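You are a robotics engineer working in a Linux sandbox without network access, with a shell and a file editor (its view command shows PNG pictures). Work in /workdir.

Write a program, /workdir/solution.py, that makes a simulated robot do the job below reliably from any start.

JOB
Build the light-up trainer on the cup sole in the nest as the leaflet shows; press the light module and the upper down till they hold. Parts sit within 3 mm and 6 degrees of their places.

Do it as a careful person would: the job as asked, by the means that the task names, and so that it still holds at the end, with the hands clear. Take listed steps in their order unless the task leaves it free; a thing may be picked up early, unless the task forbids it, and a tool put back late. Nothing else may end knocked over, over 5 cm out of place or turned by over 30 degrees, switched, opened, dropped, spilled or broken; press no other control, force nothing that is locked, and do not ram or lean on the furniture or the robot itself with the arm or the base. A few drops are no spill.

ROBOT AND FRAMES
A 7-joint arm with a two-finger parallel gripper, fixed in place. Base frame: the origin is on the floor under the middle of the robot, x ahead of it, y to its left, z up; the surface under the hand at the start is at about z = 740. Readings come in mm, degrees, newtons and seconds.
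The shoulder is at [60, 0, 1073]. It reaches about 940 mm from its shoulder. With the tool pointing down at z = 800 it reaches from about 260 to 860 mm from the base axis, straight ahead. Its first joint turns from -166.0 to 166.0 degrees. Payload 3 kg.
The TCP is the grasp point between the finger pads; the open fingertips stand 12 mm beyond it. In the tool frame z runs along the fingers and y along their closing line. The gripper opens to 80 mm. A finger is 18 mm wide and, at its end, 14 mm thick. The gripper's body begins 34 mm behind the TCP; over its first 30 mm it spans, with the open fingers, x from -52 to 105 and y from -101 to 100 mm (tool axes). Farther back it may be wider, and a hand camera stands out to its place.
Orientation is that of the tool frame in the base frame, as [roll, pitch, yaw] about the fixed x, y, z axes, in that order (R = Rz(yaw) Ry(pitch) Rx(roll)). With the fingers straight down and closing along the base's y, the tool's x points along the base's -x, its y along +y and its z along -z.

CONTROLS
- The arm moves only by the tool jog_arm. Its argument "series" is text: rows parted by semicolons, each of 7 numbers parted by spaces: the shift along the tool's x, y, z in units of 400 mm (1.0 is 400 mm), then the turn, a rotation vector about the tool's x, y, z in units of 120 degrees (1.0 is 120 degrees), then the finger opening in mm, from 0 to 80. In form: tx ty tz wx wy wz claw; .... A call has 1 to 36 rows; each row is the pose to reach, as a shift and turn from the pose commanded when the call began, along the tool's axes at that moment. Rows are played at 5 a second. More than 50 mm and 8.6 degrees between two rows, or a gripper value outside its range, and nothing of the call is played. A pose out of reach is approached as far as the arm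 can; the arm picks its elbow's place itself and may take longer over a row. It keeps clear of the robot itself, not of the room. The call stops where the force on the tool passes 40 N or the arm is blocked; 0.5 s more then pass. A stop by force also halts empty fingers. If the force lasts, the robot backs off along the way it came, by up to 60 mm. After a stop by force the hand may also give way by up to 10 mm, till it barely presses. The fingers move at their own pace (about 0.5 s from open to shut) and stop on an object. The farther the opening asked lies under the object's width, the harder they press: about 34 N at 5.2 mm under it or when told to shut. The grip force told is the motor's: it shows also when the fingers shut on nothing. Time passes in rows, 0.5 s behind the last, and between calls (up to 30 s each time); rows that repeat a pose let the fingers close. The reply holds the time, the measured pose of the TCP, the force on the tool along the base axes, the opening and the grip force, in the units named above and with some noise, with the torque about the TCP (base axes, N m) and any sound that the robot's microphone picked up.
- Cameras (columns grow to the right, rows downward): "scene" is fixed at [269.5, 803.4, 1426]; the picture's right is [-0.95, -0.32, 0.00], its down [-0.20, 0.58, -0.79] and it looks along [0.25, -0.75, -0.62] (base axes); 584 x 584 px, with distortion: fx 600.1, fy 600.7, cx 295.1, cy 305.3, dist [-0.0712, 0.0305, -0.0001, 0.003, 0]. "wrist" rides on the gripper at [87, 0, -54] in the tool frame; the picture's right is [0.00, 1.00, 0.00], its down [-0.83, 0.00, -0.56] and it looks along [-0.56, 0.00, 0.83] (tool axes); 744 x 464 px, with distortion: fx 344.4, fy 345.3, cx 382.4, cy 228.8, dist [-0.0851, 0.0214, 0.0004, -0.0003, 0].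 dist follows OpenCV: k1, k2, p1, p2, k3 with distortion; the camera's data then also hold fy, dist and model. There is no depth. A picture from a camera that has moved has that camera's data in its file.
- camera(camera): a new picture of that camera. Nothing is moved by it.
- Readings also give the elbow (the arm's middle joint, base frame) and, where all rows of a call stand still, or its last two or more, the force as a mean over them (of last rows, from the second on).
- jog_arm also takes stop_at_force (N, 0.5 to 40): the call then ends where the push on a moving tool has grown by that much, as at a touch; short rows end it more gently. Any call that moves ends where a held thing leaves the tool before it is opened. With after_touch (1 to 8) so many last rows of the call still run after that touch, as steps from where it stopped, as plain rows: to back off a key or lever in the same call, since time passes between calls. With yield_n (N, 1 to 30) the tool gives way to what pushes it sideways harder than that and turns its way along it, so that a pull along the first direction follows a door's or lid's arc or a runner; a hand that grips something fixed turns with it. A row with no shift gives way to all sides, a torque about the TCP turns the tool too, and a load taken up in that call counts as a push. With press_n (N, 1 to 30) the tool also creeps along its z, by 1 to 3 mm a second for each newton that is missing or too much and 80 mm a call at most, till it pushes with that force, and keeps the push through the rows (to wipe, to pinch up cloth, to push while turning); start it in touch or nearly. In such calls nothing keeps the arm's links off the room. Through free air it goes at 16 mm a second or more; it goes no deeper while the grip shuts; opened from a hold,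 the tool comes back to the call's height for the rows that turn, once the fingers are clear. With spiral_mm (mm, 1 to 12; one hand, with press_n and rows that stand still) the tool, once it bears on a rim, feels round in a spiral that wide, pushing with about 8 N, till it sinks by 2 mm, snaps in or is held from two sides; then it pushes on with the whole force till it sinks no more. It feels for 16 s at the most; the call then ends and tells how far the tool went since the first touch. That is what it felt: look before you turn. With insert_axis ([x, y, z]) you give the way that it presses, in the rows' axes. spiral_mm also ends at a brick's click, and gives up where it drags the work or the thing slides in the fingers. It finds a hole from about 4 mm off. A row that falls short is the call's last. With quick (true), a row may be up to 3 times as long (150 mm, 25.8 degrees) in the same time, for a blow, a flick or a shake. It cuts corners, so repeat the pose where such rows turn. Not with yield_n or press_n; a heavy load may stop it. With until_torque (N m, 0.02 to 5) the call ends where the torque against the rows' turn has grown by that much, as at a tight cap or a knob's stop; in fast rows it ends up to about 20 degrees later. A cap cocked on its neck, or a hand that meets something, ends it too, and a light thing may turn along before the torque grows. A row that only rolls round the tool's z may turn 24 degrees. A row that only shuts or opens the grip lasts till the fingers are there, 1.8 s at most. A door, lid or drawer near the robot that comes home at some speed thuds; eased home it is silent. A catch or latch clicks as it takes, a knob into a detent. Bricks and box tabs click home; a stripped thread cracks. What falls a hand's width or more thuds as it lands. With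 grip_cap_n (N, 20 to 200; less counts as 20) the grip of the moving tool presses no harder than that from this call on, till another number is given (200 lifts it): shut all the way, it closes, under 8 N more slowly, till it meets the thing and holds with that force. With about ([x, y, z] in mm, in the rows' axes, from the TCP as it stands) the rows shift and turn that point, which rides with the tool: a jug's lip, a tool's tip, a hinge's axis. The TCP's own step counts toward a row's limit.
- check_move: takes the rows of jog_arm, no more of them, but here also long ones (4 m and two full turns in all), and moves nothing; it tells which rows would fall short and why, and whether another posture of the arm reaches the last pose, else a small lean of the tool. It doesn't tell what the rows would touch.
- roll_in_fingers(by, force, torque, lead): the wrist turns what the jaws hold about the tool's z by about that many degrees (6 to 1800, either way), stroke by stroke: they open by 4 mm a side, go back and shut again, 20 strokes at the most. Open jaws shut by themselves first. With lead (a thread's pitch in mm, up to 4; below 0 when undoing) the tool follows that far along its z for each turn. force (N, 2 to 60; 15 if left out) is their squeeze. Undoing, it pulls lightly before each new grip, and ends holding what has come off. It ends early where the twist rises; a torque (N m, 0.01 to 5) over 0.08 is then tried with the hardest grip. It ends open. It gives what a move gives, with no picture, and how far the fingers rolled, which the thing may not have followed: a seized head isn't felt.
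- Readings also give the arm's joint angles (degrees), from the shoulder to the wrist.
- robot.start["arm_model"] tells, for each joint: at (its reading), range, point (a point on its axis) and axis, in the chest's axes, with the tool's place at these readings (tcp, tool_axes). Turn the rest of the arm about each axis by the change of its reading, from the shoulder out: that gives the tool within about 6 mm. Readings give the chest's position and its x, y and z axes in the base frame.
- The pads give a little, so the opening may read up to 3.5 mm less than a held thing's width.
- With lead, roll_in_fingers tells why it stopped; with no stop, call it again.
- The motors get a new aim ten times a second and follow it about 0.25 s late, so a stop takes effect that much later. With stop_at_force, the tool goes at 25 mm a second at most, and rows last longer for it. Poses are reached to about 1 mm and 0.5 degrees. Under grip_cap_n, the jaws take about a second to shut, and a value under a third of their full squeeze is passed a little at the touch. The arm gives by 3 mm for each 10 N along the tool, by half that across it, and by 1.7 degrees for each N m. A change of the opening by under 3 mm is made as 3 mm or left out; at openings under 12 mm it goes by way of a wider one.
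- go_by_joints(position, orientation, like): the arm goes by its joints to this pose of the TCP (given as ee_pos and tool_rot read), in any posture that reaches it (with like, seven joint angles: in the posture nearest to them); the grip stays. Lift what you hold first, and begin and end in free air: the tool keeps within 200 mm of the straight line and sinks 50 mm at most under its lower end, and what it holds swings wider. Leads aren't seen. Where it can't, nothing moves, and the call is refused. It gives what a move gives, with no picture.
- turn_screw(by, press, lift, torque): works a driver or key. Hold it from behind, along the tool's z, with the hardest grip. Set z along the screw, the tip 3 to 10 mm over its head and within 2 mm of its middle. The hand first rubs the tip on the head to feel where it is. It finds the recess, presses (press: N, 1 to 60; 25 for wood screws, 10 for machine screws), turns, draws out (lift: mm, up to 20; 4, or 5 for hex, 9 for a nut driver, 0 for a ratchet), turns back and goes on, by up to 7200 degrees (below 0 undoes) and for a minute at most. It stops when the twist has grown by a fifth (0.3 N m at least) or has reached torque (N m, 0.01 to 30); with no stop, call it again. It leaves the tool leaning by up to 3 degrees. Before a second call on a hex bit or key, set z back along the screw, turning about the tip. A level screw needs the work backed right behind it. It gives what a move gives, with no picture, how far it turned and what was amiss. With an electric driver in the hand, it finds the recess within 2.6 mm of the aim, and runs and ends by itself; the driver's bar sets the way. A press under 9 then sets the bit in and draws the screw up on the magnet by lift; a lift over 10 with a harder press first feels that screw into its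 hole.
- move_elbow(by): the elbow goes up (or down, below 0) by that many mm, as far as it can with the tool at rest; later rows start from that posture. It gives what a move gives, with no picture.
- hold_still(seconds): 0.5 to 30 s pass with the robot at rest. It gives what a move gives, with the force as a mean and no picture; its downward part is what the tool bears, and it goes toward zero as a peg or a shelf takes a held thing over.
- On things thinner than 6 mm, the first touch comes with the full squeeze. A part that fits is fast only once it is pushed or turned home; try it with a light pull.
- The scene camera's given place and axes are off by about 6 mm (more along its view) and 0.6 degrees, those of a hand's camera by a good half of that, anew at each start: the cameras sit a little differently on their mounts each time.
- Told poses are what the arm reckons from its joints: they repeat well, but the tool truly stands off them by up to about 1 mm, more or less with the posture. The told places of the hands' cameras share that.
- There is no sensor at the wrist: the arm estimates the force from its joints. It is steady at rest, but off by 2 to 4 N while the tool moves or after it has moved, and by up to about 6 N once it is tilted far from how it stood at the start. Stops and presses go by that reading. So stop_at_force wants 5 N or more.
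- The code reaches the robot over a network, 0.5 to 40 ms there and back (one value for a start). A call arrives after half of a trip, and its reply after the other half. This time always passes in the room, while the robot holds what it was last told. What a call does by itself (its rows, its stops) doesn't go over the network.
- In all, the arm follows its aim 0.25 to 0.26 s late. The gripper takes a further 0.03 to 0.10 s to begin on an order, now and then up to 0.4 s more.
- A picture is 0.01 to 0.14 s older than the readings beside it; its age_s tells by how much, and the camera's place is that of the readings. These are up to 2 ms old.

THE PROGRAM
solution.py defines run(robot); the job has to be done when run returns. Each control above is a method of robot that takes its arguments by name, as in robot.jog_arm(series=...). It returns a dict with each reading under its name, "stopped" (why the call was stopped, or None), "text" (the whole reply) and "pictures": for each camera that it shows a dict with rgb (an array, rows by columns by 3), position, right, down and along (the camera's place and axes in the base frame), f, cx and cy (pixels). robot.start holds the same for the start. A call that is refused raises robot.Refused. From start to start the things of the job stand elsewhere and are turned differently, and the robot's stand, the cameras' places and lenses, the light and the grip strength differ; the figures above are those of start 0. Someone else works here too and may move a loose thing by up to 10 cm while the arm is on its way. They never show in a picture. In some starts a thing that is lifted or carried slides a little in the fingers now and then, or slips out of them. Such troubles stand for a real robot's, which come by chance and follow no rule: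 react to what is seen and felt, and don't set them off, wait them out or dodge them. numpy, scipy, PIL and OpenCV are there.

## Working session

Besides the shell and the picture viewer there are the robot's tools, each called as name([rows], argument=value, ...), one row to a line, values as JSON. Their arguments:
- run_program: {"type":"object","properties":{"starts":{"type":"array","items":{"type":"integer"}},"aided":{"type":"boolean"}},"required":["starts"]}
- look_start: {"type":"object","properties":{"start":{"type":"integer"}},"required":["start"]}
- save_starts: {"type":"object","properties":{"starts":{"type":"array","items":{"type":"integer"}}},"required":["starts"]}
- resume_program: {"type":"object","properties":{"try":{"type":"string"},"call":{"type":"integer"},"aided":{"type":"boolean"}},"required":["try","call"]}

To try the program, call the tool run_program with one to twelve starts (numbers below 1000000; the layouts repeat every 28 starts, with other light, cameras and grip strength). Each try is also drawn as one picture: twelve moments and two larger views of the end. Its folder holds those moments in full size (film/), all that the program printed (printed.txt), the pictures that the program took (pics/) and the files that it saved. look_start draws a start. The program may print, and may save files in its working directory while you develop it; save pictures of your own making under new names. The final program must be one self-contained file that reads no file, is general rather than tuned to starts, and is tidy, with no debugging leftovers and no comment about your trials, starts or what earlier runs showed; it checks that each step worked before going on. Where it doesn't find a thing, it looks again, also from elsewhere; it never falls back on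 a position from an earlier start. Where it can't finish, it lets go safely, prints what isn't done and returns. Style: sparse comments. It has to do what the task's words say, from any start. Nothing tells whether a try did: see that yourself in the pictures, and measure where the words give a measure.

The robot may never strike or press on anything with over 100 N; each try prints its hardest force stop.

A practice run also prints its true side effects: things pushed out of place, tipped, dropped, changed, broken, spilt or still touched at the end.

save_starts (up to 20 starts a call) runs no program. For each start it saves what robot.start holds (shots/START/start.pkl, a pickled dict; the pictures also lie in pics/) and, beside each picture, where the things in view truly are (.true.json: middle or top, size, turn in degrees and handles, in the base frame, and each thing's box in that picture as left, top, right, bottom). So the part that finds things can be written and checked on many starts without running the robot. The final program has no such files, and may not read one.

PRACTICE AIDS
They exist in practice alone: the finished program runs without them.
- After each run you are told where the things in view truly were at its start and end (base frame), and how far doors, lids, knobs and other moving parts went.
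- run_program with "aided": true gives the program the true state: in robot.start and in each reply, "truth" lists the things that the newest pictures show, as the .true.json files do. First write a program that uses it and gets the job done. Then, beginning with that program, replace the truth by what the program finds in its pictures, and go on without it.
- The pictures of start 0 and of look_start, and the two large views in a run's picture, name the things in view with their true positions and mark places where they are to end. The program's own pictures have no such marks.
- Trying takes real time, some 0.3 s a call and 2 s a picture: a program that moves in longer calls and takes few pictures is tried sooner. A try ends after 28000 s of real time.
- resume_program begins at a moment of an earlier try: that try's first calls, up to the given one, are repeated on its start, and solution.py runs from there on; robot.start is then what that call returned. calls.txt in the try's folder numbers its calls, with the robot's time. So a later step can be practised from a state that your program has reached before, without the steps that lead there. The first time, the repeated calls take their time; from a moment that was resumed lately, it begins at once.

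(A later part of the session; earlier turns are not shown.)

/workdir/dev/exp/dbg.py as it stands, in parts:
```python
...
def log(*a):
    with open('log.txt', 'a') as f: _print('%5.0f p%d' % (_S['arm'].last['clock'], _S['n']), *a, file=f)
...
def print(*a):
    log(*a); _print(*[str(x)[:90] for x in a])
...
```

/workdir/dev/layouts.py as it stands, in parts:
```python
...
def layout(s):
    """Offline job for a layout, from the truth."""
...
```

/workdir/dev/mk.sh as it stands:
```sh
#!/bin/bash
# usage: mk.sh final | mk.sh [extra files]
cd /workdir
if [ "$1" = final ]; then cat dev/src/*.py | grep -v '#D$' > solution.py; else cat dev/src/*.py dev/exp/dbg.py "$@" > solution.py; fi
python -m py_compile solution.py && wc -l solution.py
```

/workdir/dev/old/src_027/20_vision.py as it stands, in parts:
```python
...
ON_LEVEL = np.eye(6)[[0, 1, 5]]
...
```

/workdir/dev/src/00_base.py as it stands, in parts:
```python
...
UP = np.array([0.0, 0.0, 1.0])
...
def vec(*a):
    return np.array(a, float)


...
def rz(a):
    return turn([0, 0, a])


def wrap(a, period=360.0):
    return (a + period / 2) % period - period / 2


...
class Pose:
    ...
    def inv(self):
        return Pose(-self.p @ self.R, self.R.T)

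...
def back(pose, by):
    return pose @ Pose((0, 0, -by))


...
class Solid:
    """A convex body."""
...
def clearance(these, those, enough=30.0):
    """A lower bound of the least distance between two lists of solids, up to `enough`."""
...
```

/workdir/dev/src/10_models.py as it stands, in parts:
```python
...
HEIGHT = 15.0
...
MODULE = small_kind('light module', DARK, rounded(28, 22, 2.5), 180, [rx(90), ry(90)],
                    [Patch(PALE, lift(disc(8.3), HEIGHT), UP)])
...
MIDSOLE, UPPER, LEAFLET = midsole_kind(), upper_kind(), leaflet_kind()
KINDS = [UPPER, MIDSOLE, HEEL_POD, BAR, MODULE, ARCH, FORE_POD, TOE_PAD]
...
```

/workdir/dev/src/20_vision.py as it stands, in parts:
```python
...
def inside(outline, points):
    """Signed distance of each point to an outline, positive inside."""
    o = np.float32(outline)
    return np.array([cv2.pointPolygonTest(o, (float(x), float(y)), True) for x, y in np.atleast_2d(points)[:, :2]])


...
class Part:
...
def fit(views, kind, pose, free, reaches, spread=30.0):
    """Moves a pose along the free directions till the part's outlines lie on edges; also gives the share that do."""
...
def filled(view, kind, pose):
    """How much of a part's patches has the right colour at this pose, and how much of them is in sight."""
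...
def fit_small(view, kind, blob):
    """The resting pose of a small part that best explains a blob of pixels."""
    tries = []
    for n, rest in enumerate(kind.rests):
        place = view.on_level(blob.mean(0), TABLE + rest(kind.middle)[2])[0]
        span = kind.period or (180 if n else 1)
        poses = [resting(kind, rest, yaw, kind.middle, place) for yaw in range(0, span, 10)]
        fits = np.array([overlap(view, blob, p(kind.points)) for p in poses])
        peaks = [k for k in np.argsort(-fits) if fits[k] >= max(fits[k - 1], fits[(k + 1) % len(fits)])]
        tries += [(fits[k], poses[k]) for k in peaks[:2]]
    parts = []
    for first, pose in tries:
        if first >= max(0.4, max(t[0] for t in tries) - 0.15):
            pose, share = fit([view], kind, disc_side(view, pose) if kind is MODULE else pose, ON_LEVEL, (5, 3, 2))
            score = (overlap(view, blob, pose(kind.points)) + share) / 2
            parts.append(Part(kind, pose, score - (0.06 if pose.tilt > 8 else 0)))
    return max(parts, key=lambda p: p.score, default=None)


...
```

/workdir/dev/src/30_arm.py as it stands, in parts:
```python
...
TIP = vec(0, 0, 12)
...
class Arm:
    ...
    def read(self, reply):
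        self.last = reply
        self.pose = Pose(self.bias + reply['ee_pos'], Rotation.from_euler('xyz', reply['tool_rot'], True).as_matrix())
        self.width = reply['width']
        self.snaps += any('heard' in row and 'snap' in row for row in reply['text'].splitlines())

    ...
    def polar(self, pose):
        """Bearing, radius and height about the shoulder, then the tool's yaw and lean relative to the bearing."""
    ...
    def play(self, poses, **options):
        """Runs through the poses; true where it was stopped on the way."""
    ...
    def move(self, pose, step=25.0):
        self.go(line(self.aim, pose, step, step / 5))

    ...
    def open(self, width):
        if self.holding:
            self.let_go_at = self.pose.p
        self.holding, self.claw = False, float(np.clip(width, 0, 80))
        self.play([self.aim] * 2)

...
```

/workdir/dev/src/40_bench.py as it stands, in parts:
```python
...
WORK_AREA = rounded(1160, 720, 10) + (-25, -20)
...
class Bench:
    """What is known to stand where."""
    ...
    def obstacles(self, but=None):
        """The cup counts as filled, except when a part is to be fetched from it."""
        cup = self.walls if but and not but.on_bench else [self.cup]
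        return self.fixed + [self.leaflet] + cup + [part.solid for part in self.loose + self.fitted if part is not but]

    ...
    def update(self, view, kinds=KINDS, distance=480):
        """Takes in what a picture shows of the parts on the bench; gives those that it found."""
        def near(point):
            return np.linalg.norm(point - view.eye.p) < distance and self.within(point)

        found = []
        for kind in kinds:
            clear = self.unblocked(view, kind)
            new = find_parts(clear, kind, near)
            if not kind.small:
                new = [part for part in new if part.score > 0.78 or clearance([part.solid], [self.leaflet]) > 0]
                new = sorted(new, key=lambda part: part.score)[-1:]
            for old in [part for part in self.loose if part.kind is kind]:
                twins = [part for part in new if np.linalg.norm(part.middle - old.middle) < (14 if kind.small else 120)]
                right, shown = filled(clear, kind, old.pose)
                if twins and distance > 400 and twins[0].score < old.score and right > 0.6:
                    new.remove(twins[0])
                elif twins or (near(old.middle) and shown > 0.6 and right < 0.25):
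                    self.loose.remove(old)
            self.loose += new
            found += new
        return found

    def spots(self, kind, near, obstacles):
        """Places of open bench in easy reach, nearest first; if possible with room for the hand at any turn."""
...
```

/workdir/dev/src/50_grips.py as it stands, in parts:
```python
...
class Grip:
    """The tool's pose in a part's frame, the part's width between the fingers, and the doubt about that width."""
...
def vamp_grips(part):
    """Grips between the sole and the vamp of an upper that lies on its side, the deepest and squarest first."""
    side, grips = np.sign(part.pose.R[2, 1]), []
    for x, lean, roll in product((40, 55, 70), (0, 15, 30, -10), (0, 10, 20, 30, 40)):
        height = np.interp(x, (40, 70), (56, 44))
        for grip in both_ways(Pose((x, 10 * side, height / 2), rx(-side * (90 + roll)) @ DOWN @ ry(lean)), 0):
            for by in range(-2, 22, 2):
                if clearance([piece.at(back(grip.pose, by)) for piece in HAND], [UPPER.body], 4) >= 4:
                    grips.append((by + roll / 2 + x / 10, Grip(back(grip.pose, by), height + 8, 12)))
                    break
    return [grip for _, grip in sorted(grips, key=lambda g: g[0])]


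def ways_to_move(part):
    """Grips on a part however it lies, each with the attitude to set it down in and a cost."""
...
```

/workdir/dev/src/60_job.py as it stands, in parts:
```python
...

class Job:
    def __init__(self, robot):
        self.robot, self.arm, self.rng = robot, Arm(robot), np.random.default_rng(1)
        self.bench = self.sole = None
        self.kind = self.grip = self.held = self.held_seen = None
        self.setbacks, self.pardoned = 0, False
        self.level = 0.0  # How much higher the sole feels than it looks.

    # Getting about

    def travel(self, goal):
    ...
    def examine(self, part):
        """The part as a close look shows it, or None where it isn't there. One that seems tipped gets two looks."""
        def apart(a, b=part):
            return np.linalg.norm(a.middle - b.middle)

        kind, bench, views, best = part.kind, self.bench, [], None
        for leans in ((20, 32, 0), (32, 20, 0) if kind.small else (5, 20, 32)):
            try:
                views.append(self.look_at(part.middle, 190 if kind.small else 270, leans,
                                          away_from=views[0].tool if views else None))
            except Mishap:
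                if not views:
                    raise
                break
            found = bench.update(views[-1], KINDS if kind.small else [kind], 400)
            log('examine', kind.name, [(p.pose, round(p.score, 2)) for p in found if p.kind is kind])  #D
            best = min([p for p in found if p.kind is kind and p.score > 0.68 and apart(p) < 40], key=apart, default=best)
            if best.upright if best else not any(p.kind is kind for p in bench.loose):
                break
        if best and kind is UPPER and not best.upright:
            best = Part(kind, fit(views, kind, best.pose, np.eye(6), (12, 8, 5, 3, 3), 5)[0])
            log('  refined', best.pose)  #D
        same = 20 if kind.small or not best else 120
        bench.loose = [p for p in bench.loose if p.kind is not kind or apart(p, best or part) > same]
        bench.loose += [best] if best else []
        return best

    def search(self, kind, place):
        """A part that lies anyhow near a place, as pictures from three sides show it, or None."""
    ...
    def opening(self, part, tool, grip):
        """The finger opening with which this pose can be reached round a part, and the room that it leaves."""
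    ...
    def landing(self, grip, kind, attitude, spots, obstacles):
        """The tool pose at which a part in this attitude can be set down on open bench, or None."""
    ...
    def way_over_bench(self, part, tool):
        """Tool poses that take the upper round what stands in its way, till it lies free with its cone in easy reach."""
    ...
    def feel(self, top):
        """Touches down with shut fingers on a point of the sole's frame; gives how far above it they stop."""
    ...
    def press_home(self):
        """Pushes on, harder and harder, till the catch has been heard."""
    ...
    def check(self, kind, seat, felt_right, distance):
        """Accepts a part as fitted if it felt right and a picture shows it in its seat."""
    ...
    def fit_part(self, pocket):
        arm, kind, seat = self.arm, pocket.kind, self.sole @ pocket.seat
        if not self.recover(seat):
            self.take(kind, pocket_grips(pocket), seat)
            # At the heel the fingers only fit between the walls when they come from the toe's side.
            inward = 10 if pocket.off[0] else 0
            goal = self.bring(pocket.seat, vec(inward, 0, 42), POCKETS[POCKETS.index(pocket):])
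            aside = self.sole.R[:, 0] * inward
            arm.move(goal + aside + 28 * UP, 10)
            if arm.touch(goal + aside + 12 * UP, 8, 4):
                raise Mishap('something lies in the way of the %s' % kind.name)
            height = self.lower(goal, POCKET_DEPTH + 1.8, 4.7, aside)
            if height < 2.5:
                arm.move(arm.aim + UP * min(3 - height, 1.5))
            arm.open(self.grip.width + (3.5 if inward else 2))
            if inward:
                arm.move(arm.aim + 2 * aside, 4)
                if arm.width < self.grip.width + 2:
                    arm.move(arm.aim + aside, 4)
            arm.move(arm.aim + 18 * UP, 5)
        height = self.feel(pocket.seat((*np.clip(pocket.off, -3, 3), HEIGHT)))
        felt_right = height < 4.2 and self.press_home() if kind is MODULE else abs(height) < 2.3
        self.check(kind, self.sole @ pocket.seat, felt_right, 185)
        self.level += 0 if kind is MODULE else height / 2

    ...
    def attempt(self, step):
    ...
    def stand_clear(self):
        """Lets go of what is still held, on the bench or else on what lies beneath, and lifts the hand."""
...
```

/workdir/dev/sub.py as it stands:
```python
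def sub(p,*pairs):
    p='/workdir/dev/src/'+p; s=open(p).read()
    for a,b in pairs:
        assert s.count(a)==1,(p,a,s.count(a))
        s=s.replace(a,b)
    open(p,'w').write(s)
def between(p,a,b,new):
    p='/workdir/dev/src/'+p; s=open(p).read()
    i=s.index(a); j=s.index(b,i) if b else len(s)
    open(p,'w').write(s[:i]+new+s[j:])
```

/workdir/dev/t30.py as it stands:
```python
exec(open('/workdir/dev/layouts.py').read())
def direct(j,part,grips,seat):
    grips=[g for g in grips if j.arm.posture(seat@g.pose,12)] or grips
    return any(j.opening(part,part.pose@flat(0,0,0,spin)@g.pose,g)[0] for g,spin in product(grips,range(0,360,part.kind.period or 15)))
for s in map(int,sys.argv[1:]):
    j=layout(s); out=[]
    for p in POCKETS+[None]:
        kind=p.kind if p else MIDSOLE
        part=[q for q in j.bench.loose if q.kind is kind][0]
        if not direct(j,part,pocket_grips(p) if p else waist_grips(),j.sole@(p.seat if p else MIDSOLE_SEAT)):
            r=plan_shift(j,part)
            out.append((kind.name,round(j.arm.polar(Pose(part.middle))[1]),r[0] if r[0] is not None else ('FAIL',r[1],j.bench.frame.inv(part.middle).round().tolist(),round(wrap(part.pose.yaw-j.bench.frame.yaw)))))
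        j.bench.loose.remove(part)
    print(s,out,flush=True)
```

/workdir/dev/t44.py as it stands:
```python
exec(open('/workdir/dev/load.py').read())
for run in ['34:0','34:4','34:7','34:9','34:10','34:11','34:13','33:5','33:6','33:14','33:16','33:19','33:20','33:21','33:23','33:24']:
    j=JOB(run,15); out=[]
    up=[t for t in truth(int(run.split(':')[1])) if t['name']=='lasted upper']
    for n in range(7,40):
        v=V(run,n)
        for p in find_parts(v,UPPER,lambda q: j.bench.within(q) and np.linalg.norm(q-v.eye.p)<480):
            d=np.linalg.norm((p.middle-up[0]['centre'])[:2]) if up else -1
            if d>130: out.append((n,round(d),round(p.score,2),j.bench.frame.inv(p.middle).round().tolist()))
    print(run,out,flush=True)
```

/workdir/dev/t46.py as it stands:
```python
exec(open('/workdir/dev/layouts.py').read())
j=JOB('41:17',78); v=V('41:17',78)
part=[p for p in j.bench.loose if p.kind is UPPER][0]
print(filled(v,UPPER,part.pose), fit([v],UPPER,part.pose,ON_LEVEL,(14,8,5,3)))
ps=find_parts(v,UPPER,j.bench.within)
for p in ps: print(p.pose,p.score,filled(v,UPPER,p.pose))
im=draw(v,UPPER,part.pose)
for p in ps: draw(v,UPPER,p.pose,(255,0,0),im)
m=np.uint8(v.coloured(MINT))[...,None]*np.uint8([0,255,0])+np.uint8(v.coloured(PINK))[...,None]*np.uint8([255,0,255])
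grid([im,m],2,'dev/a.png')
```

View /workdir/dev/a.png

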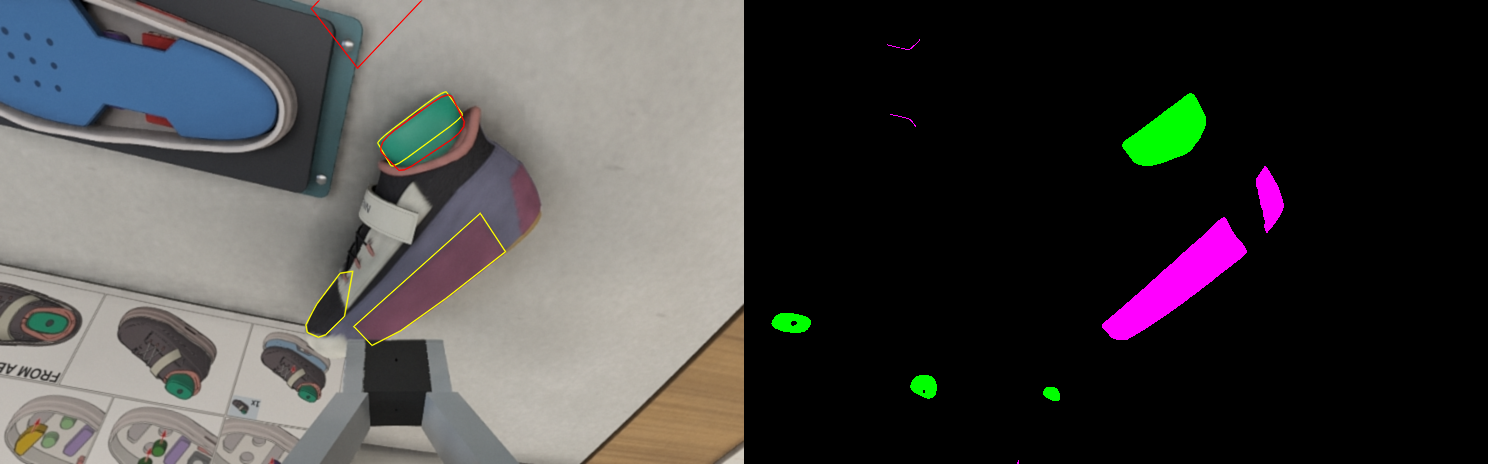

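```bash
cd /workdir; python - <<'E'
exec(open('dev/sub.py').read())
sub('20_vision.py',
("""    parts = []
    for pose in sorted(tries, key=lambda p: -np.prod(np.power(filled(view, kind, p), (1, 0.3))))[:4]:
        pose, share = fit([view], kind, pose, ON_LEVEL, (14, 8, 5, 3))
""","""    right, shown = vec(*[filled(view, kind, pose) for pose in tries]).T
    parts = []
    for k in {*np.argsort(-right * shown ** 0.3)[:3], *np.argsort(-right * shown ** 1.5)[:3]}:
        pose, share = fit([view], kind, tries[k], ON_LEVEL, (14, 8, 5, 3))
"""))
sub('40_bench.py',("(14 if kind.small else 120)]","(14 if kind.small else 200)]"))
sub('60_job.py',("same = 20 if kind.small or not best else 120","same = 20 if kind.small or not best else np.inf"))
E
python dev/t46.py; python dev/t44.py; F='strays\|track\|gripped\|calibr\|nest\|leaflet'; grep -v "$F" runs/041_start25/log.txt | cut -c1-240 | grep -A22 'examine toe' | head -36
```

```text
(np.float64(0.9447244623655914), np.float64(0.9841269841269842)) ((300.3 852.3 780.5 | 96.0 -5.4 5.7), np.float64(0.7946428571428571))
(300.3 852.3 780.5 | 96.0 -5.4 5.7) 0.9764843034460587 (np.float64(0.9623655913978493), np.float64(0.9841269841269842))
34:0 []
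34:4 [(18, 590, np.float64(0.66), [130.0, 234.0, 36.0]), (38, 692, np.float64(0.63), [255.0, -304.0, 36.0])]
34:7 []
34:9 []
34:10 []
34:11 []
34:13 [(26, 387, np.float64(0.63), [89.0, 221.0, 36.0])]
33:5 [(33, 340, np.float64(0.61), [4.0, 276.0, 33.0])]
33:6 []
33:14 [(35, 359, np.float64(0.64), [40.0, 179.0, 33.0])]
33:16 [(24, 494, np.float64(0.68), [139.0, 248.0, 36.0])]
33:19 []
33:20 [(22, 480, np.float64(0.68), [80.0, 238.0, 33.0])]
33:21 []
33:23 []
33:24 []
  575 p67 examine toe pad [((777.8 -64.0 740.0 | 0.0 0.0 85.1), 0.96)]
  578 p68 last look toe pad (0.1 -1.0 0.0 | 0.0 0.0 -0.3) [1.   1.   0.84] opening 38.0
  600 p70 hover toe pad slide [-0.01 -0.    0.34] -0.8 0.55 20.2 31.3
  606 p70 lower [0. 0.] [-0.06  0.17  4.55] tip 9.12
  608 p70   pressed [-0.05  0.37  2.45] tip 7.02
  618 p70 felt [80.   4.1  8.4] -0.13 4.75
  627 p71 sits toe pad (2.9 2.6 0.0 | 0.0 0.0 -0.3) 0.81 1.0 [('toe p', 80, 4, 3, 0, 9), ('cup s', 1, 0, 4, 0, 0)]
  627 p71 Trouble: the toe pad does not sit right
  627 p71   at (-0.1 27.2 104.5 | -179.9 -25.7 -89.8) 0.0 None [('toe p', 80, 4, 3, 0, 9), ('cup s', 1, 0, 4, 0, 0)]
  640 p74 search toe pad ((81.0 5.9 -1.5 | 9.2 -2.4 0.9), array([80.72,  4.69,  5.9 ]), False) [('toe p', 80, 4, 3, 0, 9), ('cup s', 1, 0, 4, 0, 0)]
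  640 p74 shift toe pad [  2. 607. 784.   0.   0.   0.] [-12. 619. 767. 134.  -0.  -0.] (80.7 4.7 21.9 | 180.0 0.0 -89.0) 5
  649 p75 last look toe pad (0.0 -0.2 0.0 | -0.0 -0.1 -0.6) [1.   1.   0.77] opening 27.7
  655 p75 Trouble: the fingers met something beside the toe pad
  655 p75   at (81.4 4.7 67.0 | 179.7 -0.1 -88.9) 28.1 None [('toe p', 80, 4, 3, 0, 9), ('cup s', 1, 0, 4, 0, 0)]
  668 p78 search toe pad ((81.8 5.8 -1.6 | 14.7 -2.5 -0.0), array([81.45,  3.87,  5.63]), False) [('toe p', 80, 3, 3, 0, 8), ('cup s', 1, 0, 4, 0, 0)]
  668 p78 shift toe pad [  2. 606. 784.   0.  -0.   0.] [-12. 619. 769. 134.  -0.  -0.] (81.4 3.9 21.6 | 180.0 0.0 -89.0) 3
  677 p79 last look toe pad (0.1 -0.9 0.2 | -0.0 -0.1 -0.5) [1.   0.98 0.65] opening 25.8
  702 p81 examine toe pad [((663.8 -131.8 740.0 | 0.0 0.0 32.2), 0.9)]
  704 p82 last look toe pad (0.0 0.1 0.0 | 0.0 0.0 0.1) [1.   1.   0.94] opening 38.0
  718 p84 hover toe pad slide [-0.02 -0.    0.49] -0.7 0.34 20.2 30.4
  726 p84 lower [0. 0.] [-0.18 -0.11 -1.66] tip 3.09
  736 p84 felt [80.   4.1  8.4] -0.13 -0.09
  740 p85 sits toe pad (2.0 1.1 0.0 | 0.0 0.0 -0.2) 0.84 1.0 [('toe p', 80, 3, 0, 0, 0), ('cup s', 0, 1, 4, 0, 0)]
  743 p86 examine midsole [((465.3 380.7 740.0 | 0.0 0.0 -47.7), 1.0)]
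  748 p87 last look midsole (0.6 -0.7 0.0 | 0.0 0.0 0.2) [1.   0.94 0.53] opening 56.6
  761 p89 hover midsole slide [0.   0.   0.06] 0.0 0.17 34.2 36.8
  765 p89 lower [0. 0.] [-0.07  0.01 -0.7 ] tip 8.69
  778 p89 felt [65.   0.  16.4] -0.17 0.26
  788 p89 felt [-70.    0.   16.4] -0.17 -0.04
  792 p90 sits midsole (-0.6 0.3 0.0 | 0.0 0.0 -0.0) 0.71 1.0 [('midso', 0, 1, 12, 0, 0), ('cup s', 0, 1, 4, 0, 0)]
  795 p91 examine lasted upper [((797.9 426.3 780.5 | 96.0 -5.4 -58.9), 0.99)]
  799 p92 examine lasted upper [((798.9 426.7 780.5 | 96.0 -5.4 -59.4), 0.97)]
  799 p92   refined (797.8 426.7 782.1 | 96.3 -5.2 -59.0)
  799 p92 shift lasted upper [ 35. 740. 764.  -3.  -6. -18.] [ 37. 737. 858. -97.  70.  -9.] (-325.7 13.7 1.7 | -174.5 18.2 -58.2) 16
  802 p93 last look lasted upper (-1.1 -0.0 -0.9 | -0.0 -0.0 0.0) [0.94 0.99 0.62] opening 79.0
  832 p95 examine lasted upper [((600.5 404.1 740.0 | 0.0 0.0 -149.0), 0.97)]
```

```bash
cd /workdir; cat > dev/st2.py <<'E'
import sys,glob,re,collections
D=collections.defaultdict(list)
for pat in sys.argv[1:]:
  for f in sorted(glob.glob('/workdir/runs/%s_start*/log.txt'%pat)):
    cur=[]
    for l in open(f):
        if ' hover ' in l: cur=[]
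        m=re.search(r'(lower \[.*?\]|pressed) \[(.*?)\]',l)
        if m: cur.append(('p' if m[1]=='pressed' else '')+'%.1f'%float(m[2].split()[2]))
        m=re.search(r'felt \[(.*?)\].* (\S+)$',l)
        if m and cur:
            D[' '.join(m[1].split()[:2])].append('/'.join(cur[:7])+('!' if float(m[2])>3.6 else '')); cur=[]
for k,v in D.items(): print(k,':',' '.join(v),'\n')
E
python dev/st2.py 033 034 041 | cut -c1-420
```

```text
-86.1 0. : -0.6 5.2/p4.5 -0.6 -1.3 -0.2 0.0 -1.5 -0.8 4.5/p2.7 -1.0 -0.4 -1.4 -1.0 -0.6 -1.2 -0.7 -1.0 2.4/p-0.1 -1.0 -1.5 -0.4 3.1/p2.0 -1.0 -1.3 

-64. 15.5 : 3.7/p3.1 3.4/p2.4 3.3/p2.5 2.1/p1.9 3.6/p2.7 4.1/p2.9 2.7/p1.1 3.3/p1.7 2.3/p0.9 3.5/p2.2 3.6/p2.4 2.4/p1.6 4.5/p3.4 3.6/p2.6 3.6/p2.5 4.2/p3.0 3.4/p3.0 3.9/p3.0 3.6/p2.9 3.4/p2.7 3.7/p2.8 3.6/p2.5 4.0/p2.7 3.2/p2.0 

-64. -15.5 : 3.4/p2.7 4.0/p2.6 3.2/p2.6 3.0/p2.7 3.3/p2.1 4.2/p3.4 3.5/p1.6 3.7/p2.6 3.0/p2.0 2.7/p1.6 3.2/p2.3 1.1 4.0/p2.9 3.7/p2.6 3.5/p2.4 4.1/p3.0 3.7/p2.6 4.2/p2.9 4.4/p3.2 2.9/p1.8 3.5/p2.4 3.4/p2.5 3.9/p2.7 4.0/p2.9 

-27. 22. : 3.4/p2.9 3.6/p2.4 3.5/p2.2 4.0/p3.7 5.5/p2.9 4.4/p3.3 2.3/p1.2 3.9/p2.4 4.2/p2.5 3.4/p2.4 3.1/p2.1 2.0 3.4/p2.4 3.5/p1.9 4.1/p2.8 4.4/p2.9 3.9/p3.2 4.3/p3.7 3.8/p2.3 4.0/p3.7 4.1/p3.0 4.3/p2.7 4.2/p2.9 5.1/p2.6 

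-27. -22. : 3.9/p3.2 3.8/p2.9 4.3/p3.4 3.3/p2.3 5.6/p2.5 5.2/p3.8 2.6/p1.4 5.1/p3.2 3.5/p2.3 3.1/p2.2 5.0/p4.7/4.9/p3.2 2.0/p0.9 4.2/p2.5 3.8/p2.5 3.7/p2.7 3.7/p2.6 4.2/p2.6 4.2/p3.5 3.3/p2.3 3.8/p2.3 3.9/p2.8 3.8/p2.6 3.7/p2.3 3.4/p2.5 

-29. 0. : 2.0 2.1/p1.9 5.5/p4.5/2.6/p1.8 5.0/p2.5 2.6/p1.4 3.3/p2.6 1.8 3.2/p2.0 1.6 0.7 1.8 1.9 1.3 1.4 3.7/p2.7 1.1 1.8 2.0 1.3 2.4/p1.3 1.3 0.4 1.3 2.8/p1.5 

9. 0. : 5.9/p5.6/6.4/p6.0/5.9/p4.7/6.4 0.3 0.5 -1.0 5.6/p-0.0 0.5 -0.7 0.3 0.0 -0.7 0.0 -0.7 0.8 -0.5 -0.4 -0.2 -0.3 3.9/p-1.4 0.0 -0.9 0.0 -0.6 -0.2 -0.5 

44. 20. : -0.6 -0.7 -0.7 -1.4 4.2/p-1.8 -1.1 -1.3 -0.1 -0.6 -1.1 -1.7 -1.4 -1.0 -1.1 -0.3 -1.1 5.6/p0.8 -0.0 -1.3 -1.6 -0.8 -1.6 4.0/p-1.6 -0.9 

44. -16. : 0.4 -0.5 -1.2 2.7/p-2.0 -0.7 -1.2 -1.3 4.0/p-1.2 -0.9 -1.6 -1.6 -0.5 -1.1 -1.2 -0.5 -0.9 -1.0 -1.5 -0.9 -1.6 -1.3 -1.5 -0.8 -0.8 

80. 4.1 : 0.1 -0.4 -0.7 3.5/p2.7 0.3 -0.9 -1.1 4.6/p-1.1 -1.1 4.3/p-0.6 -1.0 -1.5 -0.8 -0.8 -0.9 -0.9 0.9 3.9/p3.4 -1.0 3.5/p-2.4 -0.7 4.5/p2.5! -1.7 -0.6 -0.9 

65. 0. : 0.5 0.4 0.6 0.3 0.8 0.6 0.0 0.5 -0.1 -0.2 -0.3 -0.2 0.7 0.5 0.1 1.1 1.2 -0.6 0.2 -0.8 0.4 -0.7 0.1 0.7 

-50. 0. : 2.4/p2.1 2.2/p1.4 4.0/p3.8/3.5/p3.5 0.8 2.2/p2.0 2.0/p2.0 1.1 2.5/p2.2 1.8 1.4 1.3 1.2 2.1/p1.8 1.6 1.9 1.9 2.7/p2.6 0.6 1.2 1.5 1.0 2.1 1.7 
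```

```bash
cd /workdir; python - <<'E'
exec(open('dev/sub.py').read())
sub('60_job.py',
("""        height = self.feel(pocket.seat((*np.clip(pocket.off, -3, 3), HEIGHT)))
        felt_right = height < 4.2 and self.press_home() if kind is MODULE else abs(height) < 2.3
        self.check(kind, self.sole @ pocket.seat, felt_right, 185)
""","""        top, limit = pocket.seat((*np.clip(pocket.off, -3, 3), HEIGHT)), 4.2 if kind is MODULE else 2.3
        height = self.feel(top)
        if limit < height < 9:
            # A part that is cocked on its pocket's rim drops in when it is rubbed.
            arm.play([arm.aim + shift for shift in CIRCLES], press_n=5)
            log('  circled', self.sole.inv(arm.pose(TIP)), arm.last['ft_force'])  #D
            arm.move(arm.aim + 15 * UP, 5)
            height = self.feel(top)
        felt_right = -2.3 < height < limit and (kind is not MODULE or self.press_home())
        self.check(kind, self.sole @ pocket.seat, felt_right, 185)
"""),
("""

class Job:""","""CIRCLES = [rz(1080 * t)[:, 0] * min(4, 16 * t, 24 * (1 - t)) for t in np.linspace(0, 1, 36)]


class Job:"""))
s=open('dev/src/60_job.py').read().replace("]\nCIRCLES","]\nCIRCLES"); print(s[s.index('PECKS'):s.index('class Job')])
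E
cat > dev/exp/resume.py <<'E'


def restore(robot, path):
    job = Job(robot); r = pickle.load(open(path, 'rb')); st = r['state']; K = {k.name: k for k in KINDS}
    job.arm.mount = Pose(*r['mount']); job.sole = Pose(*st['sole']); job.bench = Bench(job.sole, job.arm.shoulder); job.bench.leaflet = Solid(st['leaflet'])
    job.bench.loose, job.bench.fitted = [[Part(K[k], Pose(p, R), sc) for k, p, R, sc in st[w]] for w in ('loose', 'fitted')]
    job.kind = K.get(st['kind'])
    return job
def go_on(job, first, last=99):
    steps = list(job.steps())[4 + first:5 + last]
    while steps and job.attempt(steps[0][1]): steps.pop(0)
    job.stand_clear(); print('left', len(steps))
E
cat > dev/exp/x.py <<'E'
def run(robot):
    job = restore(robot, '/workdir/runs/041_start25/p70.pkl'); job.arm.claw = 0.0
    real = job.recover
    def once(seat): job.recover = real; return True
    job.recover = once
    go_on(job, 9, 9)
E
dev/mk.sh dev/exp/resume.py dev/exp/x.py; grep -n ' 6\(0[89]\|1[0-9]\)\.' runs/041_start25/calls.txt
```

```text
PECKS = [np.zeros(2), *disc(1.2, 6), np.zeros(2), *disc(2.2, 6) @ rz(30)[:2, :2]]
CIRCLES = [rz(1080 * t)[:, 0] * min(4, 16 * t, 24 * (1 - t)) for t in np.linspace(0, 1, 36)]



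1877 solution.py
418:418 608.0 s jog_arm
419:419 608.9 s jog_arm
420:420 610.6 s jog_arm
421:421 612.2 s jog_arm
422:422 613.3 s jog_arm
423:423 614.2 s jog_arm
424:424 616.0 s jog_arm
425:425 617.1 s jog_arm
426:426 618.3 s jog_arm
427:427 619.8 s jog_arm
```

resume_program(try="041_start25", call=423, aided=true)

```text
start 25: the program ran to its end; ended at 644 s after 16 calls; force stops 0; side effects: none; picture: runs/042_start25/film.png
truly, at the start (base frame, mm): heel pod middle [849.0, 92.0, 747.0], turned 77.0 degrees; heel pod middle [807.0, 30.0, 747.0], turned 67.0 degrees; heel pod middle [842.0, -182.0, 747.0], turned -172.0 degrees; forefoot pod middle [547.0, 66.0, 747.0], turned -131.0 degrees; forefoot pod middle [662.0, -101.0, 747.0], turned -106.0 degrees; light bar middle [802.0, 198.0, 747.0], turned -162.0 degrees; light bar middle [603.0, -125.0, 747.0], turned 161.0 degrees; arch support middle [540.0, -222.0, 747.0], turned -148.0 degrees; toe pad middle [777.0, -63.0, 748.0], turned 84.0 degrees; midsole middle [465.0, 381.0, 744.0], turned -48.0 degrees; light module middle [559.0, -77.0, 747.0], turned -127.0 degrees; lasted upper middle [747.0, 396.0, 774.0], turned -60.0 degrees
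truly, at the end (base frame, mm): heel pod middle [660.0, 185.0, 762.0], turned 149.0 degrees; heel pod middle [676.0, 161.0, 762.0], turned 73.0 degrees; heel pod middle [645.0, 161.0, 762.0], turned 97.0 degrees; forefoot pod middle [680.0, 53.0, 762.0], turned -128.0 degrees; forefoot pod middle [645.0, 53.0, 762.0], turned -92.0 degrees; light bar middle [635.0, 124.0, 762.0], turned -89.0 degrees; light bar middle [686.0, 124.0, 762.0], turned -89.0 degrees; arch support middle [660.0, 88.0, 762.0], turned -90.0 degrees; toe pad middle [664.0, 17.0, 762.0], turned -90.0 degrees; midsole middle [465.0, 381.0, 744.0], turned -48.0 degrees; light module middle [660.0, 126.0, 763.0], turned -89.0 degrees; lasted upper middle [747.0, 396.0, 774.0], turned -60.0 degrees; cup sole middle [661.0, 96.0, 766.0], turned -90.0 degrees; leaflet middle [979.0, 100.0, 873.0], turned -90.0 degrees
left 0
```

```bash
cd /workdir; cut -c1-200 runs/042_start25/log.txt; F='strays\|track\|gripped\|calibr\|nest\|leaflet\|sits\|felt\|lower\|press'; echo; grep -v "$F" runs/041_start26/log.txt | cut -c1-220 | grep -B3 -A7 'Trouble' | head -60
```

```text
  620 p0 felt [80.   4.1  8.4] 0.0 4.76
  628 p0   circled [80.67  4.5   7.66] [-1.2, 0.0, 5.0]
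  634 p0 felt [80.   4.1  8.4] 0.0 0.16
  643 p1 sits toe pad (1.8 -0.2 0.0 | 0.0 0.0 -0.5) 0.63 0.99 [('toe p', 80, 2, 0, -1, 0), ('cup s', 1, 0, 4, -1, 0)]
  644 p1 left 0

   65 p16 examine heel pod [((350.3 315.6 740.0 | 0.0 0.0 26.7), 0.95)]
   65 p16 shift heel pod [ 48. 430. 756.  52. -12.   9.] [ 53. 415. 756.  17.  -4.  14.] (-30.2 -188.3 -4.8 | 180.0 -15.0 -34.9) 16
   69 p17 last look heel pod (0.0 0.0 0.0 | 0.0 0.0 0.0) [0. 1. 0.] opening 35.9
   69 p17 Trouble: the heel pod is not where it was seen
   69 p17   at (-39.8 -181.5 38.7 | 180.0 -15.0 -34.8) 36.1 None [('cup s', 1, 0, 5, 0, 0)]
   71 p18 examine heel pod [((376.7 236.2 740.0 | 0.0 0.0 -30.9), 0.93)]
   76 p19 examine heel pod [((376.6 236.4 740.0 | 0.0 0.0 37.2), 0.95)]
   78 p20 examine heel pod [((376.6 236.4 740.0 | 0.0 0.0 12.8), 0.95)]
   78 p20 shift heel pod [ 37. 398. 760.  15.  -4.  14.] [ 37. 444. 760. -45.  11.  11.] (46.0 -223.5 -0.9 | 180.0 -15.0 -82.9) 16
   82 p21 last look heel pod (0.1 0.1 0.0 | 0.0 0.0 0.0) [1.   1.   0.96] opening 35.9
  104 p23 examine heel pod [((412.3 267.9 740.0 | 0.0 0.0 3.6), 0.96)]
--
  511 p64 examine light module [((540.2 228.9 740.0 | 0.0 0.0 150.3), 0.93)]
  514 p65 last look light module (0.1 -0.2 0.0 | 0.0 0.0 -0.5) [0.82 1.   0.85] opening 44.0
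  527 p66 STOP stopped in row 12: the held thing left the tool; the commanded pose is now the measured one [486.4, 446.3, 828.7] [0.4, 0.2, -0.7] []
  530 p66 Trouble: the part left the fingers
  530 p66   at (-25.0 -1.1 67.7 | -179.8 0.2 -89.9) 18.5 stopped in row 12: the held thing left the tool; the commanded pose is now the measured one [('cup s', -1, 0, 5, 0, 0)]
  544 p69 disc (503.7 405.0 775.4 | -1.5 3.1 -0.0) 1.0
  544 p69 search light module ((15.9 -19.0 -0.6 | 3.1 -1.5 -173.8), array([ 16.07, -18.6 ,   6.91]), False) [('light', 16, -19, 7, 3, 0), ('cup s', -1, 0, 5, 0, 0)]
  544 p69 shift light module [ 42. 600. 784.   8.   0.  -0.] [ 21. 513. 764. 149.   0.   0.] (16.1 -18.6 22.9 | 180.0 0.0 -84.8) 11
  551 p70 last look light module (0.4 -0.8 0.0 | -0.1 -0.1 -2.5) [0.83 0.97 0.71] opening 39.6
  576 p72 examine light module [((539.0 182.1 740.0 | 0.0 0.0 78.6), 0.97)]
  578 p73 last look light module (-0.1 0.4 0.0 | 0.0 0.0 0.2) [0.79 1.   0.94] opening 44.0
--
  925 p111 examine lasted upper [((194.7 632.7 740.0 | 0.0 0.0 -96.8), 0.98)]
  928 p112 last look lasted upper (0.1 -0.0 0.0 | 0.0 0.0 0.0) [0.96 1.   0.59] opening 79.0
  936 p113 STOP stopped in row 5: the held thing left the tool; the commanded pose is now the measured one [238.9, 677.0, 920.1] [1.1, 0.0, -0.4] []
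  938 p113 Trouble: the part left the fingers
  938 p113   at (-362.2 -13.8 159.1 | 179.9 -0.2 44.1) 54.3 stopped in row 5: the held thing left the tool; the commanded pose is now the measured one [('cup s', 1, 0, 5, 0, 0)]
  953 p116 search lasted upper ((-376.1 -61.8 -23.1 | -0.4 -0.3 -51.8), array([-374.9 ,  -60.36,   34.37]), True) []
  957 p117 examine lasted upper [((195.3 653.3 740.0 | 0.0 0.0 -96.9), 0.97)]
  961 p118 last look lasted upper (0.4 -0.1 0.0 | 0.0 0.0 -0.2) [0.97 1.   0.59] opening 79.0
  974 p120 hover lasted upper slide [-0.   -0.    0.03] -0.2 0.43 60.8 30.1
 1002 p121 The trainer is built.
```

```bash
cd /workdir; cat > dev/t47.py <<'E'
exec(open('/workdir/dev/layouts.py').read())
for s in map(int,sys.argv[1:]):
    j=layout(s); part=[p for p in j.bench.loose if p.kind is UPPER]
    if not part: print(s,'no upper'); continue
    part=part[0]; j.bench.loose=[part]
    obst=j.bench.obstacles(part); spots=j.bench.spots(UPPER,part.middle,obst); ok=[]
    for grip,att,c in sorted(ways_to_move(part),key=lambda m:m[2]):
        if j.opening(part,part.pose@grip.pose,grip)[0] and j.landing(grip,UPPER,att,spots,obst): ok.append(round(c))
        if len(ok)>4: break
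    w=None
    if len(ok)<3:
        grips=[g for g in vamp_grips(part) if j.opening(part,part.pose@g.pose,g)[0]]
        w=(len(grips),sum(bool(j.way_over_bench(part,part.pose@g.pose+5*UP)) for g in grips[:24:3]))
    print(s,round(j.arm.polar(Pose(part.middle))[1]),ok,w,flush=True)
E
(python dev/t30.py $(seq 0 27) > dev/o1.txt 2>&1 &  python dev/t47.py $(seq 0 27) > dev/o2.txt 2>&1; wait); grep -c . dev/o1.txt; grep FAIL dev/o1.txt; cat dev/o2.txt
```

```text
28
0 706 [30, 30, 34, 40, 40] None
1 818 [] (62, 8)
2 769 [] (60, 8)
3 876 [] (54, 8)
4 685 [30, 30, 34, 40, 40] None
5 881 [] (40, 8)
6 828 [] (38, 8)
7 785 [26, 26, 30, 30, 34] None
8 850 [] (8, 3)
9 771 [16, 18, 22, 22, 26] None
10 777 [16, 18, 22, 22, 26] None
11 769 [30] (48, 8)
12 874 [16, 18, 22, 22, 26] None
13 832 [16, 18, 22, 22, 26] None
14 881 [] (5, 2)
15 829 [16, 18, 22, 22, 26] None
16 885 [] (50, 8)
17 832 [26, 30, 30, 34, 36] None
18 775 [16, 18, 26, 28, 32] None
19 852 [] (10, 4)
20 845 [26] (12, 4)
21 853 [] (25, 8)
22 771 [16, 18, 22, 22, 26] None
23 792 [34] (50, 8)
24 855 [] (24, 8)
25 793 [26, 26, 28, 30, 30] None
26 771 [16, 18, 22, 22, 26] None
27 847 [16, 18, 22, 22, 26] None
```

```bash
cd /workdir; cat > dev/t48.py <<'E'
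exec(open('/workdir/dev/layouts.py').read())
rng=np.random.default_rng(int(sys.argv[1]))
n=bad=0
for s in map(int,sys.argv[2:]):
    j=layout(s); p0=[p for p in j.bench.loose if p.kind is UPPER][0]
    for k in range(6):
        for _ in range(100):
            a=rng.uniform(0,360); d=rz(a)[:,0]*rng.uniform(30,100)
            yaw=rng.uniform(-30,30); pose=Pose(p0.middle+d,rz(yaw))@Pose(-p0.middle)@p0.pose
            part=Part(UPPER,pose); j.bench.loose=[part]; obst=j.bench.obstacles(part)
            if clearance([part.solid],obst[1:])>10 and j.arm.polar(Pose(part.middle))[1]<890 and inside(WORK_AREA,j.bench.frame.inv(part.middle))[0]>60: break
        spots=j.bench.spots(UPPER,part.middle,obst); n+=1
        if any(j.opening(part,part.pose@grip.pose,grip)[0] and j.landing(grip,UPPER,att,spots,obst) for grip,att,c in sorted(ways_to_move(part),key=lambda m:m[2])): continue
        grips=[g for g in vamp_grips(part) if j.opening(part,part.pose@g.pose,g)[0]]
        if any(j.way_over_bench(part,part.pose@g.pose+5*UP) for g in grips[:24:3]): continue
        bad+=1; b=j.arm.polar(Pose(part.middle))
        print(s,'r',round(b[1]),'cone r',round(j.arm.polar(Pose(pose(UPPER.patches[0].middle)))[1]),'vamp r',round(j.arm.polar(Pose(pose((55,0,22))))[1]),'yaw',round(wrap(pose.yaw-b[0])),'side',np.sign(pose.R[2,1]),j.bench.frame.inv(part.middle).round(),len(grips),flush=True)
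print(n,bad)
E
(python dev/t48.py 0 $(seq 0 2 27) > dev/o1.txt 2>&1 &  python dev/t48.py 1 $(seq 1 2 27) > dev/o2.txt 2>&1; wait); cat dev/o1.txt dev/o2.txt
```

```text
8 r 858 cone r 828 vamp r 892 yaw 27 side 1.0 [-251.  134.   36.] 0
14 r 884 cone r 876 vamp r 901 yaw 44 side 1.0 [-358.   34.   36.] 0
84 2
27 r 882 cone r 890 vamp r 875 yaw -131 side 1.0 [-273.  121.   36.] 0
84 1
```

```bash
cd /workdir; python - <<'E'
exec(open('dev/sub.py').read())
sub('50_grips.py',("(0, 15, 30, -10), (0, 10, 20, 30, 40))","(0, 15, 30, -10, 42, -25), (0, 10, 20, 30, 40))"),
("grips.append((by + roll / 2 + x / 10, Grip(back(grip.pose, by), height + 8, 12)))",
"""cost = by + roll / 2 + x / 10 + 2 * max(abs(lean - 10) - 20, 0)
                    grips.append((cost, Grip(back(grip.pose, by), height + 8, 12)))"""))
E
(python dev/t48.py 0 $(seq 0 2 27) > dev/o1.txt 2>&1 &  python dev/t48.py 1 $(seq 1 2 27) > dev/o2.txt 2>&1; wait); cat dev/o1.txt dev/o2.txt; python dev/t47.py 8 14 19 20
```

```text
8 r 858 cone r 828 vamp r 892 yaw 27 side 1.0 [-251.  134.   36.] 0
14 r 884 cone r 876 vamp r 901 yaw 44 side 1.0 [-358.   34.   36.] 0
84 2
84 0
8 850 [] (8, 3)
14 881 [] (5, 2)
19 852 [] (10, 4)
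20 845 [26] (22, 8)
```

```bash
cd /workdir; sed -i 's/^DROP_LARGE, SEED = .*/DROP_LARGE, SEED = True, 101/' dev/exp/drop.py; dev/mk.sh dev/exp/drop.py
```

```text
1891 solution.py
```

run_program(starts=[30,37,50,45], aided=true)

```text
start 30: the program ran to its end; ended at 2050 s after 1172 calls; force stops 6, the hardest at 40 N; side effects: none; picture: runs/043_start30/film.png
truly, at the start (base frame, mm): heel pod middle [438.0, 263.0, 747.0], turned 116.0 degrees; heel pod middle [771.0, 217.0, 747.0], turned -154.0 degrees; heel pod middle [718.0, 314.0, 747.0], turned 145.0 degrees; forefoot pod middle [700.0, 360.0, 747.0], turned 128.0 degrees; forefoot pod middle [663.0, 150.0, 747.0], turned -36.0 degrees; light bar middle [506.0, 165.0, 747.0], turned -37.0 degrees; light bar middle [604.0, 148.0, 747.0], turned 104.0 degrees; arch support middle [812.0, 348.0, 747.0], turned 97.0 degrees; toe pad middle [820.0, 84.0, 748.0], turned -103.0 degrees; midsole middle [396.0, 741.0, 744.0], turned -120.0 degrees; light module middle [649.0, 277.0, 747.0], turned -166.0 degrees; lasted upper middle [620.0, 528.0, 774.0], turned 116.0 degrees
truly, at the end (base frame, mm): lasted upper middle [541.0, 394.0, 836.0], turned -45.0 degrees; cup sole middle [541.0, 394.0, 766.0], turned -45.0 degrees; leaflet middle [763.0, 621.0, 873.0], turned -45.0 degrees
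Trouble: the part left the fingers
Trouble: the part left the fingers
Trouble: test drop
Trouble: test drop
Trouble: the heel pod could not be taken where it lay
Trouble: the heel pod could not be taken where it lay
Trouble: the part left the fingers
Trouble: test drop
Trouble: test drop
Trouble: test drop
Trouble: the light bar could not be taken where it lay
Trouble: the light bar could not be taken where it lay
Trouble: the light bar could not be taken where it lay
Trouble: the light bar could not be taken where it lay
Trouble: the light bar could not be taken where it lay
Trouble: the light bar could not be taken where it lay
Trouble: the light bar could not be taken where it lay
Trouble: test drop
Trouble: the part left the fingers
solution.py:1370: UserWarning: Gimbal lock detected. Setting third angle to zero since it is not possible to uniquely determine all angles.
  log('examine', kind.name, [(p.pose, round(p.score, 2)) for p in found if p.kind is kind])  #D
Trouble: test drop
Trouble: the part left the fingers
Trouble: test drop
Trouble: test drop
Trouble: test drop
Trouble: the toe pad could not be taken where it lay
Trouble: test drop
Trouble: test drop
The trainer is built.

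start 37: the program ran to its end; ended at 997 s after 600 calls; force stops 0; side effects: none; picture: runs/043_start37/film.png
truly, at the start (base frame, mm): heel pod middle [619.0, 45.0, 747.0], turned -65.0 degrees; heel pod middle [627.0, -72.0, 747.0], turned -149.0 degrees; heel pod middle [608.0, -344.0, 747.0], turned -4.0 degrees; forefoot pod middle [539.0, -275.0, 747.0], turned 35.0 degrees; forefoot pod middle [859.0, -116.0, 747.0], turned 109.0 degrees; light bar middle [810.0, -181.0, 747.0], turned -8.0 degrees; light bar middle [573.0, -190.0, 747.0], turned -11.0 degrees; arch support middle [703.0, -265.0, 747.0], turned 164.0 degrees; toe pad middle [767.0, -240.0, 748.0], turned 131.0 degrees; midsole middle [552.0, 220.0, 744.0], turned -7.0 degrees; light module middle [770.0, -314.0, 747.0], turned 56.0 degrees; lasted upper middle [790.0, 247.0, 774.0], turned -97.0 degrees; cup sole middle [711.0, -3.0, 766.0], turned -90.0 degrees
truly, at the end (base frame, mm): heel pod middle [711.0, 86.0, 762.0], turned -58.0 degrees; heel pod middle [726.0, 61.0, 762.0], turned 163.0 degrees; heel pod middle [695.0, 62.0, 762.0], turned 39.0 degrees; forefoot pod middle [539.0, -275.0, 747.0], turned 35.0 degrees; forefoot pod middle [859.0, -116.0, 747.0], turned 109.0 degrees; light bar middle [735.0, 24.0, 762.0], turned 90.0 degrees; light bar middle [685.0, 24.0, 762.0], turned -89.0 degrees; arch support middle [703.0, -265.0, 747.0], turned 164.0 degrees; toe pad middle [767.0, -240.0, 748.0], turned 131.0 degrees; midsole middle [552.0, 220.0, 744.0], turned -7.0 degrees; light module middle [764.0, 33.0, 774.0], turned 70.0 degrees; lasted upper middle [790.0, 247.0, 774.0], turned -97.0 degrees; side ring middle [746.0, -610.0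, 750.0], turned -88.0 degrees; side ring middle [649.0, -610.0, 750.0], turned -92.0 degrees; mould lid middle [873.0, -585.0, 757.0], turned -92.0 degrees; cup sole middle [710.0, -3.0, 766.0], turned -90.0 degrees
Trouble: test drop
Trouble: test drop
Trouble: test drop
Trouble: test drop
Trouble: test drop
Trouble: test drop
Trouble: no light module was found
Not done: fitting the light module, fitting the arch support, fitting the forefoot pod, fi

start 50: the program ran to its end; ended at 1815 s after 1131 calls; force stops 3, the hardest at 40 N; side effects: none; picture: runs/043_start50/film.png
truly, at the start (base frame, mm): heel pod middle [664.0, -316.0, 747.0], turned -116.0 degrees; heel pod middle [558.0, -117.0, 747.0], turned 145.0 degrees; heel pod middle [701.0, -264.0, 747.0], turned 89.0 degrees; forefoot pod middle [436.0, -162.0, 747.0], turned 157.0 degrees; forefoot pod middle [738.0, -23.0, 747.0], turned -81.0 degrees; light bar middle [473.0, 157.0, 747.0], turned -73.0 degrees; light bar middle [830.0, -331.0, 747.0], turned 66.0 degrees; arch support middle [474.0, -262.0, 747.0], turned 68.0 degrees; toe pad middle [561.0, -221.0, 748.0], turned 12.0 degrees; midsole middle [380.0, 314.0, 744.0], turned -90.0 degrees; light module middle [484.0, -379.0, 747.0], turned 24.0 degrees; lasted upper middle [688.0, 448.0, 774.0], turned -66.0 degrees; cup sole middle [611.0, 47.0, 766.0], turned -90.0 degrees
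truly, at the end (base frame, mm): lasted upper middle [611.0, 47.0, 836.0], turned -90.0 degrees; cup sole middle [611.0, 46.0, 766.0], turned -90.0 degrees; leaflet middle [920.0, -12.0, 873.0], turned -93.0 degrees
Trouble: test drop
Trouble: test drop
Trouble: test drop
Trouble: test drop
Trouble: the part left the fingers
Trouble: test drop
Trouble: the light bar could not be taken where it lay
Trouble: the light bar could not be taken where it lay
Trouble: the light bar could not be taken where it lay
Trouble: the light bar could not be taken where it lay
Trouble: test drop
Trouble: test drop
Trouble: test drop
Trouble: test drop
Trouble: test drop
Trouble: test drop
Trouble: the midsole could not be taken where it lay
Trouble: the part left the fingers
Trouble: test drop
The trainer is built.

start 45: the program ran to its end; ended at 1436 s after 915 calls; force stops 0; side effects: none; picture: runs/043_start45/film.png
truly, at the start (base frame, mm): heel pod middle [495.0, 660.0, 747.0], turned 136.0 degrees; heel pod middle [319.0, 543.0, 747.0], turned 121.0 degrees; heel pod middle [554.0, 465.0, 747.0], turned -132.0 degrees; forefoot pod middle [462.0, 724.0, 747.0], turned -173.0 degrees; forefoot pod middle [600.0, 262.0, 747.0], turned 84.0 degrees; light bar middle [207.0, 536.0, 747.0], turned -91.0 degrees; light bar middle [566.0, 565.0, 747.0], turned -179.0 degrees; arch support middle [732.0, 320.0, 747.0], turned 110.0 degrees; toe pad middle [425.0, 406.0, 748.0], turned 148.0 degrees; midsole middle [62.0, 679.0, 744.0], turned -82.0 degrees; light module middle [501.0, 277.0, 747.0], turned -86.0 degrees; lasted upper middle [306.0, 794.0, 774.0], turned 6.0 degrees
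truly, at the end (base frame, mm): lasted upper middle [399.0, 606.0, 836.0], turned -45.0 degrees; cup sole middle [399.0, 606.0, 766.0], turned -45.0 degrees; leaflet middle [623.0, 828.0, 873.0], turned -44.0 degrees
Trouble: test drop
Trouble: test drop
Trouble: test drop
Trouble: test drop
Trouble: test drop
Trouble: test drop
Trouble: test drop
Trouble: the forefoot pod is not where it was seen
Trouble: test drop
Trouble: test drop
Trouble: test drop
Trouble: test drop
Trouble: test drop
The trainer is built.
```

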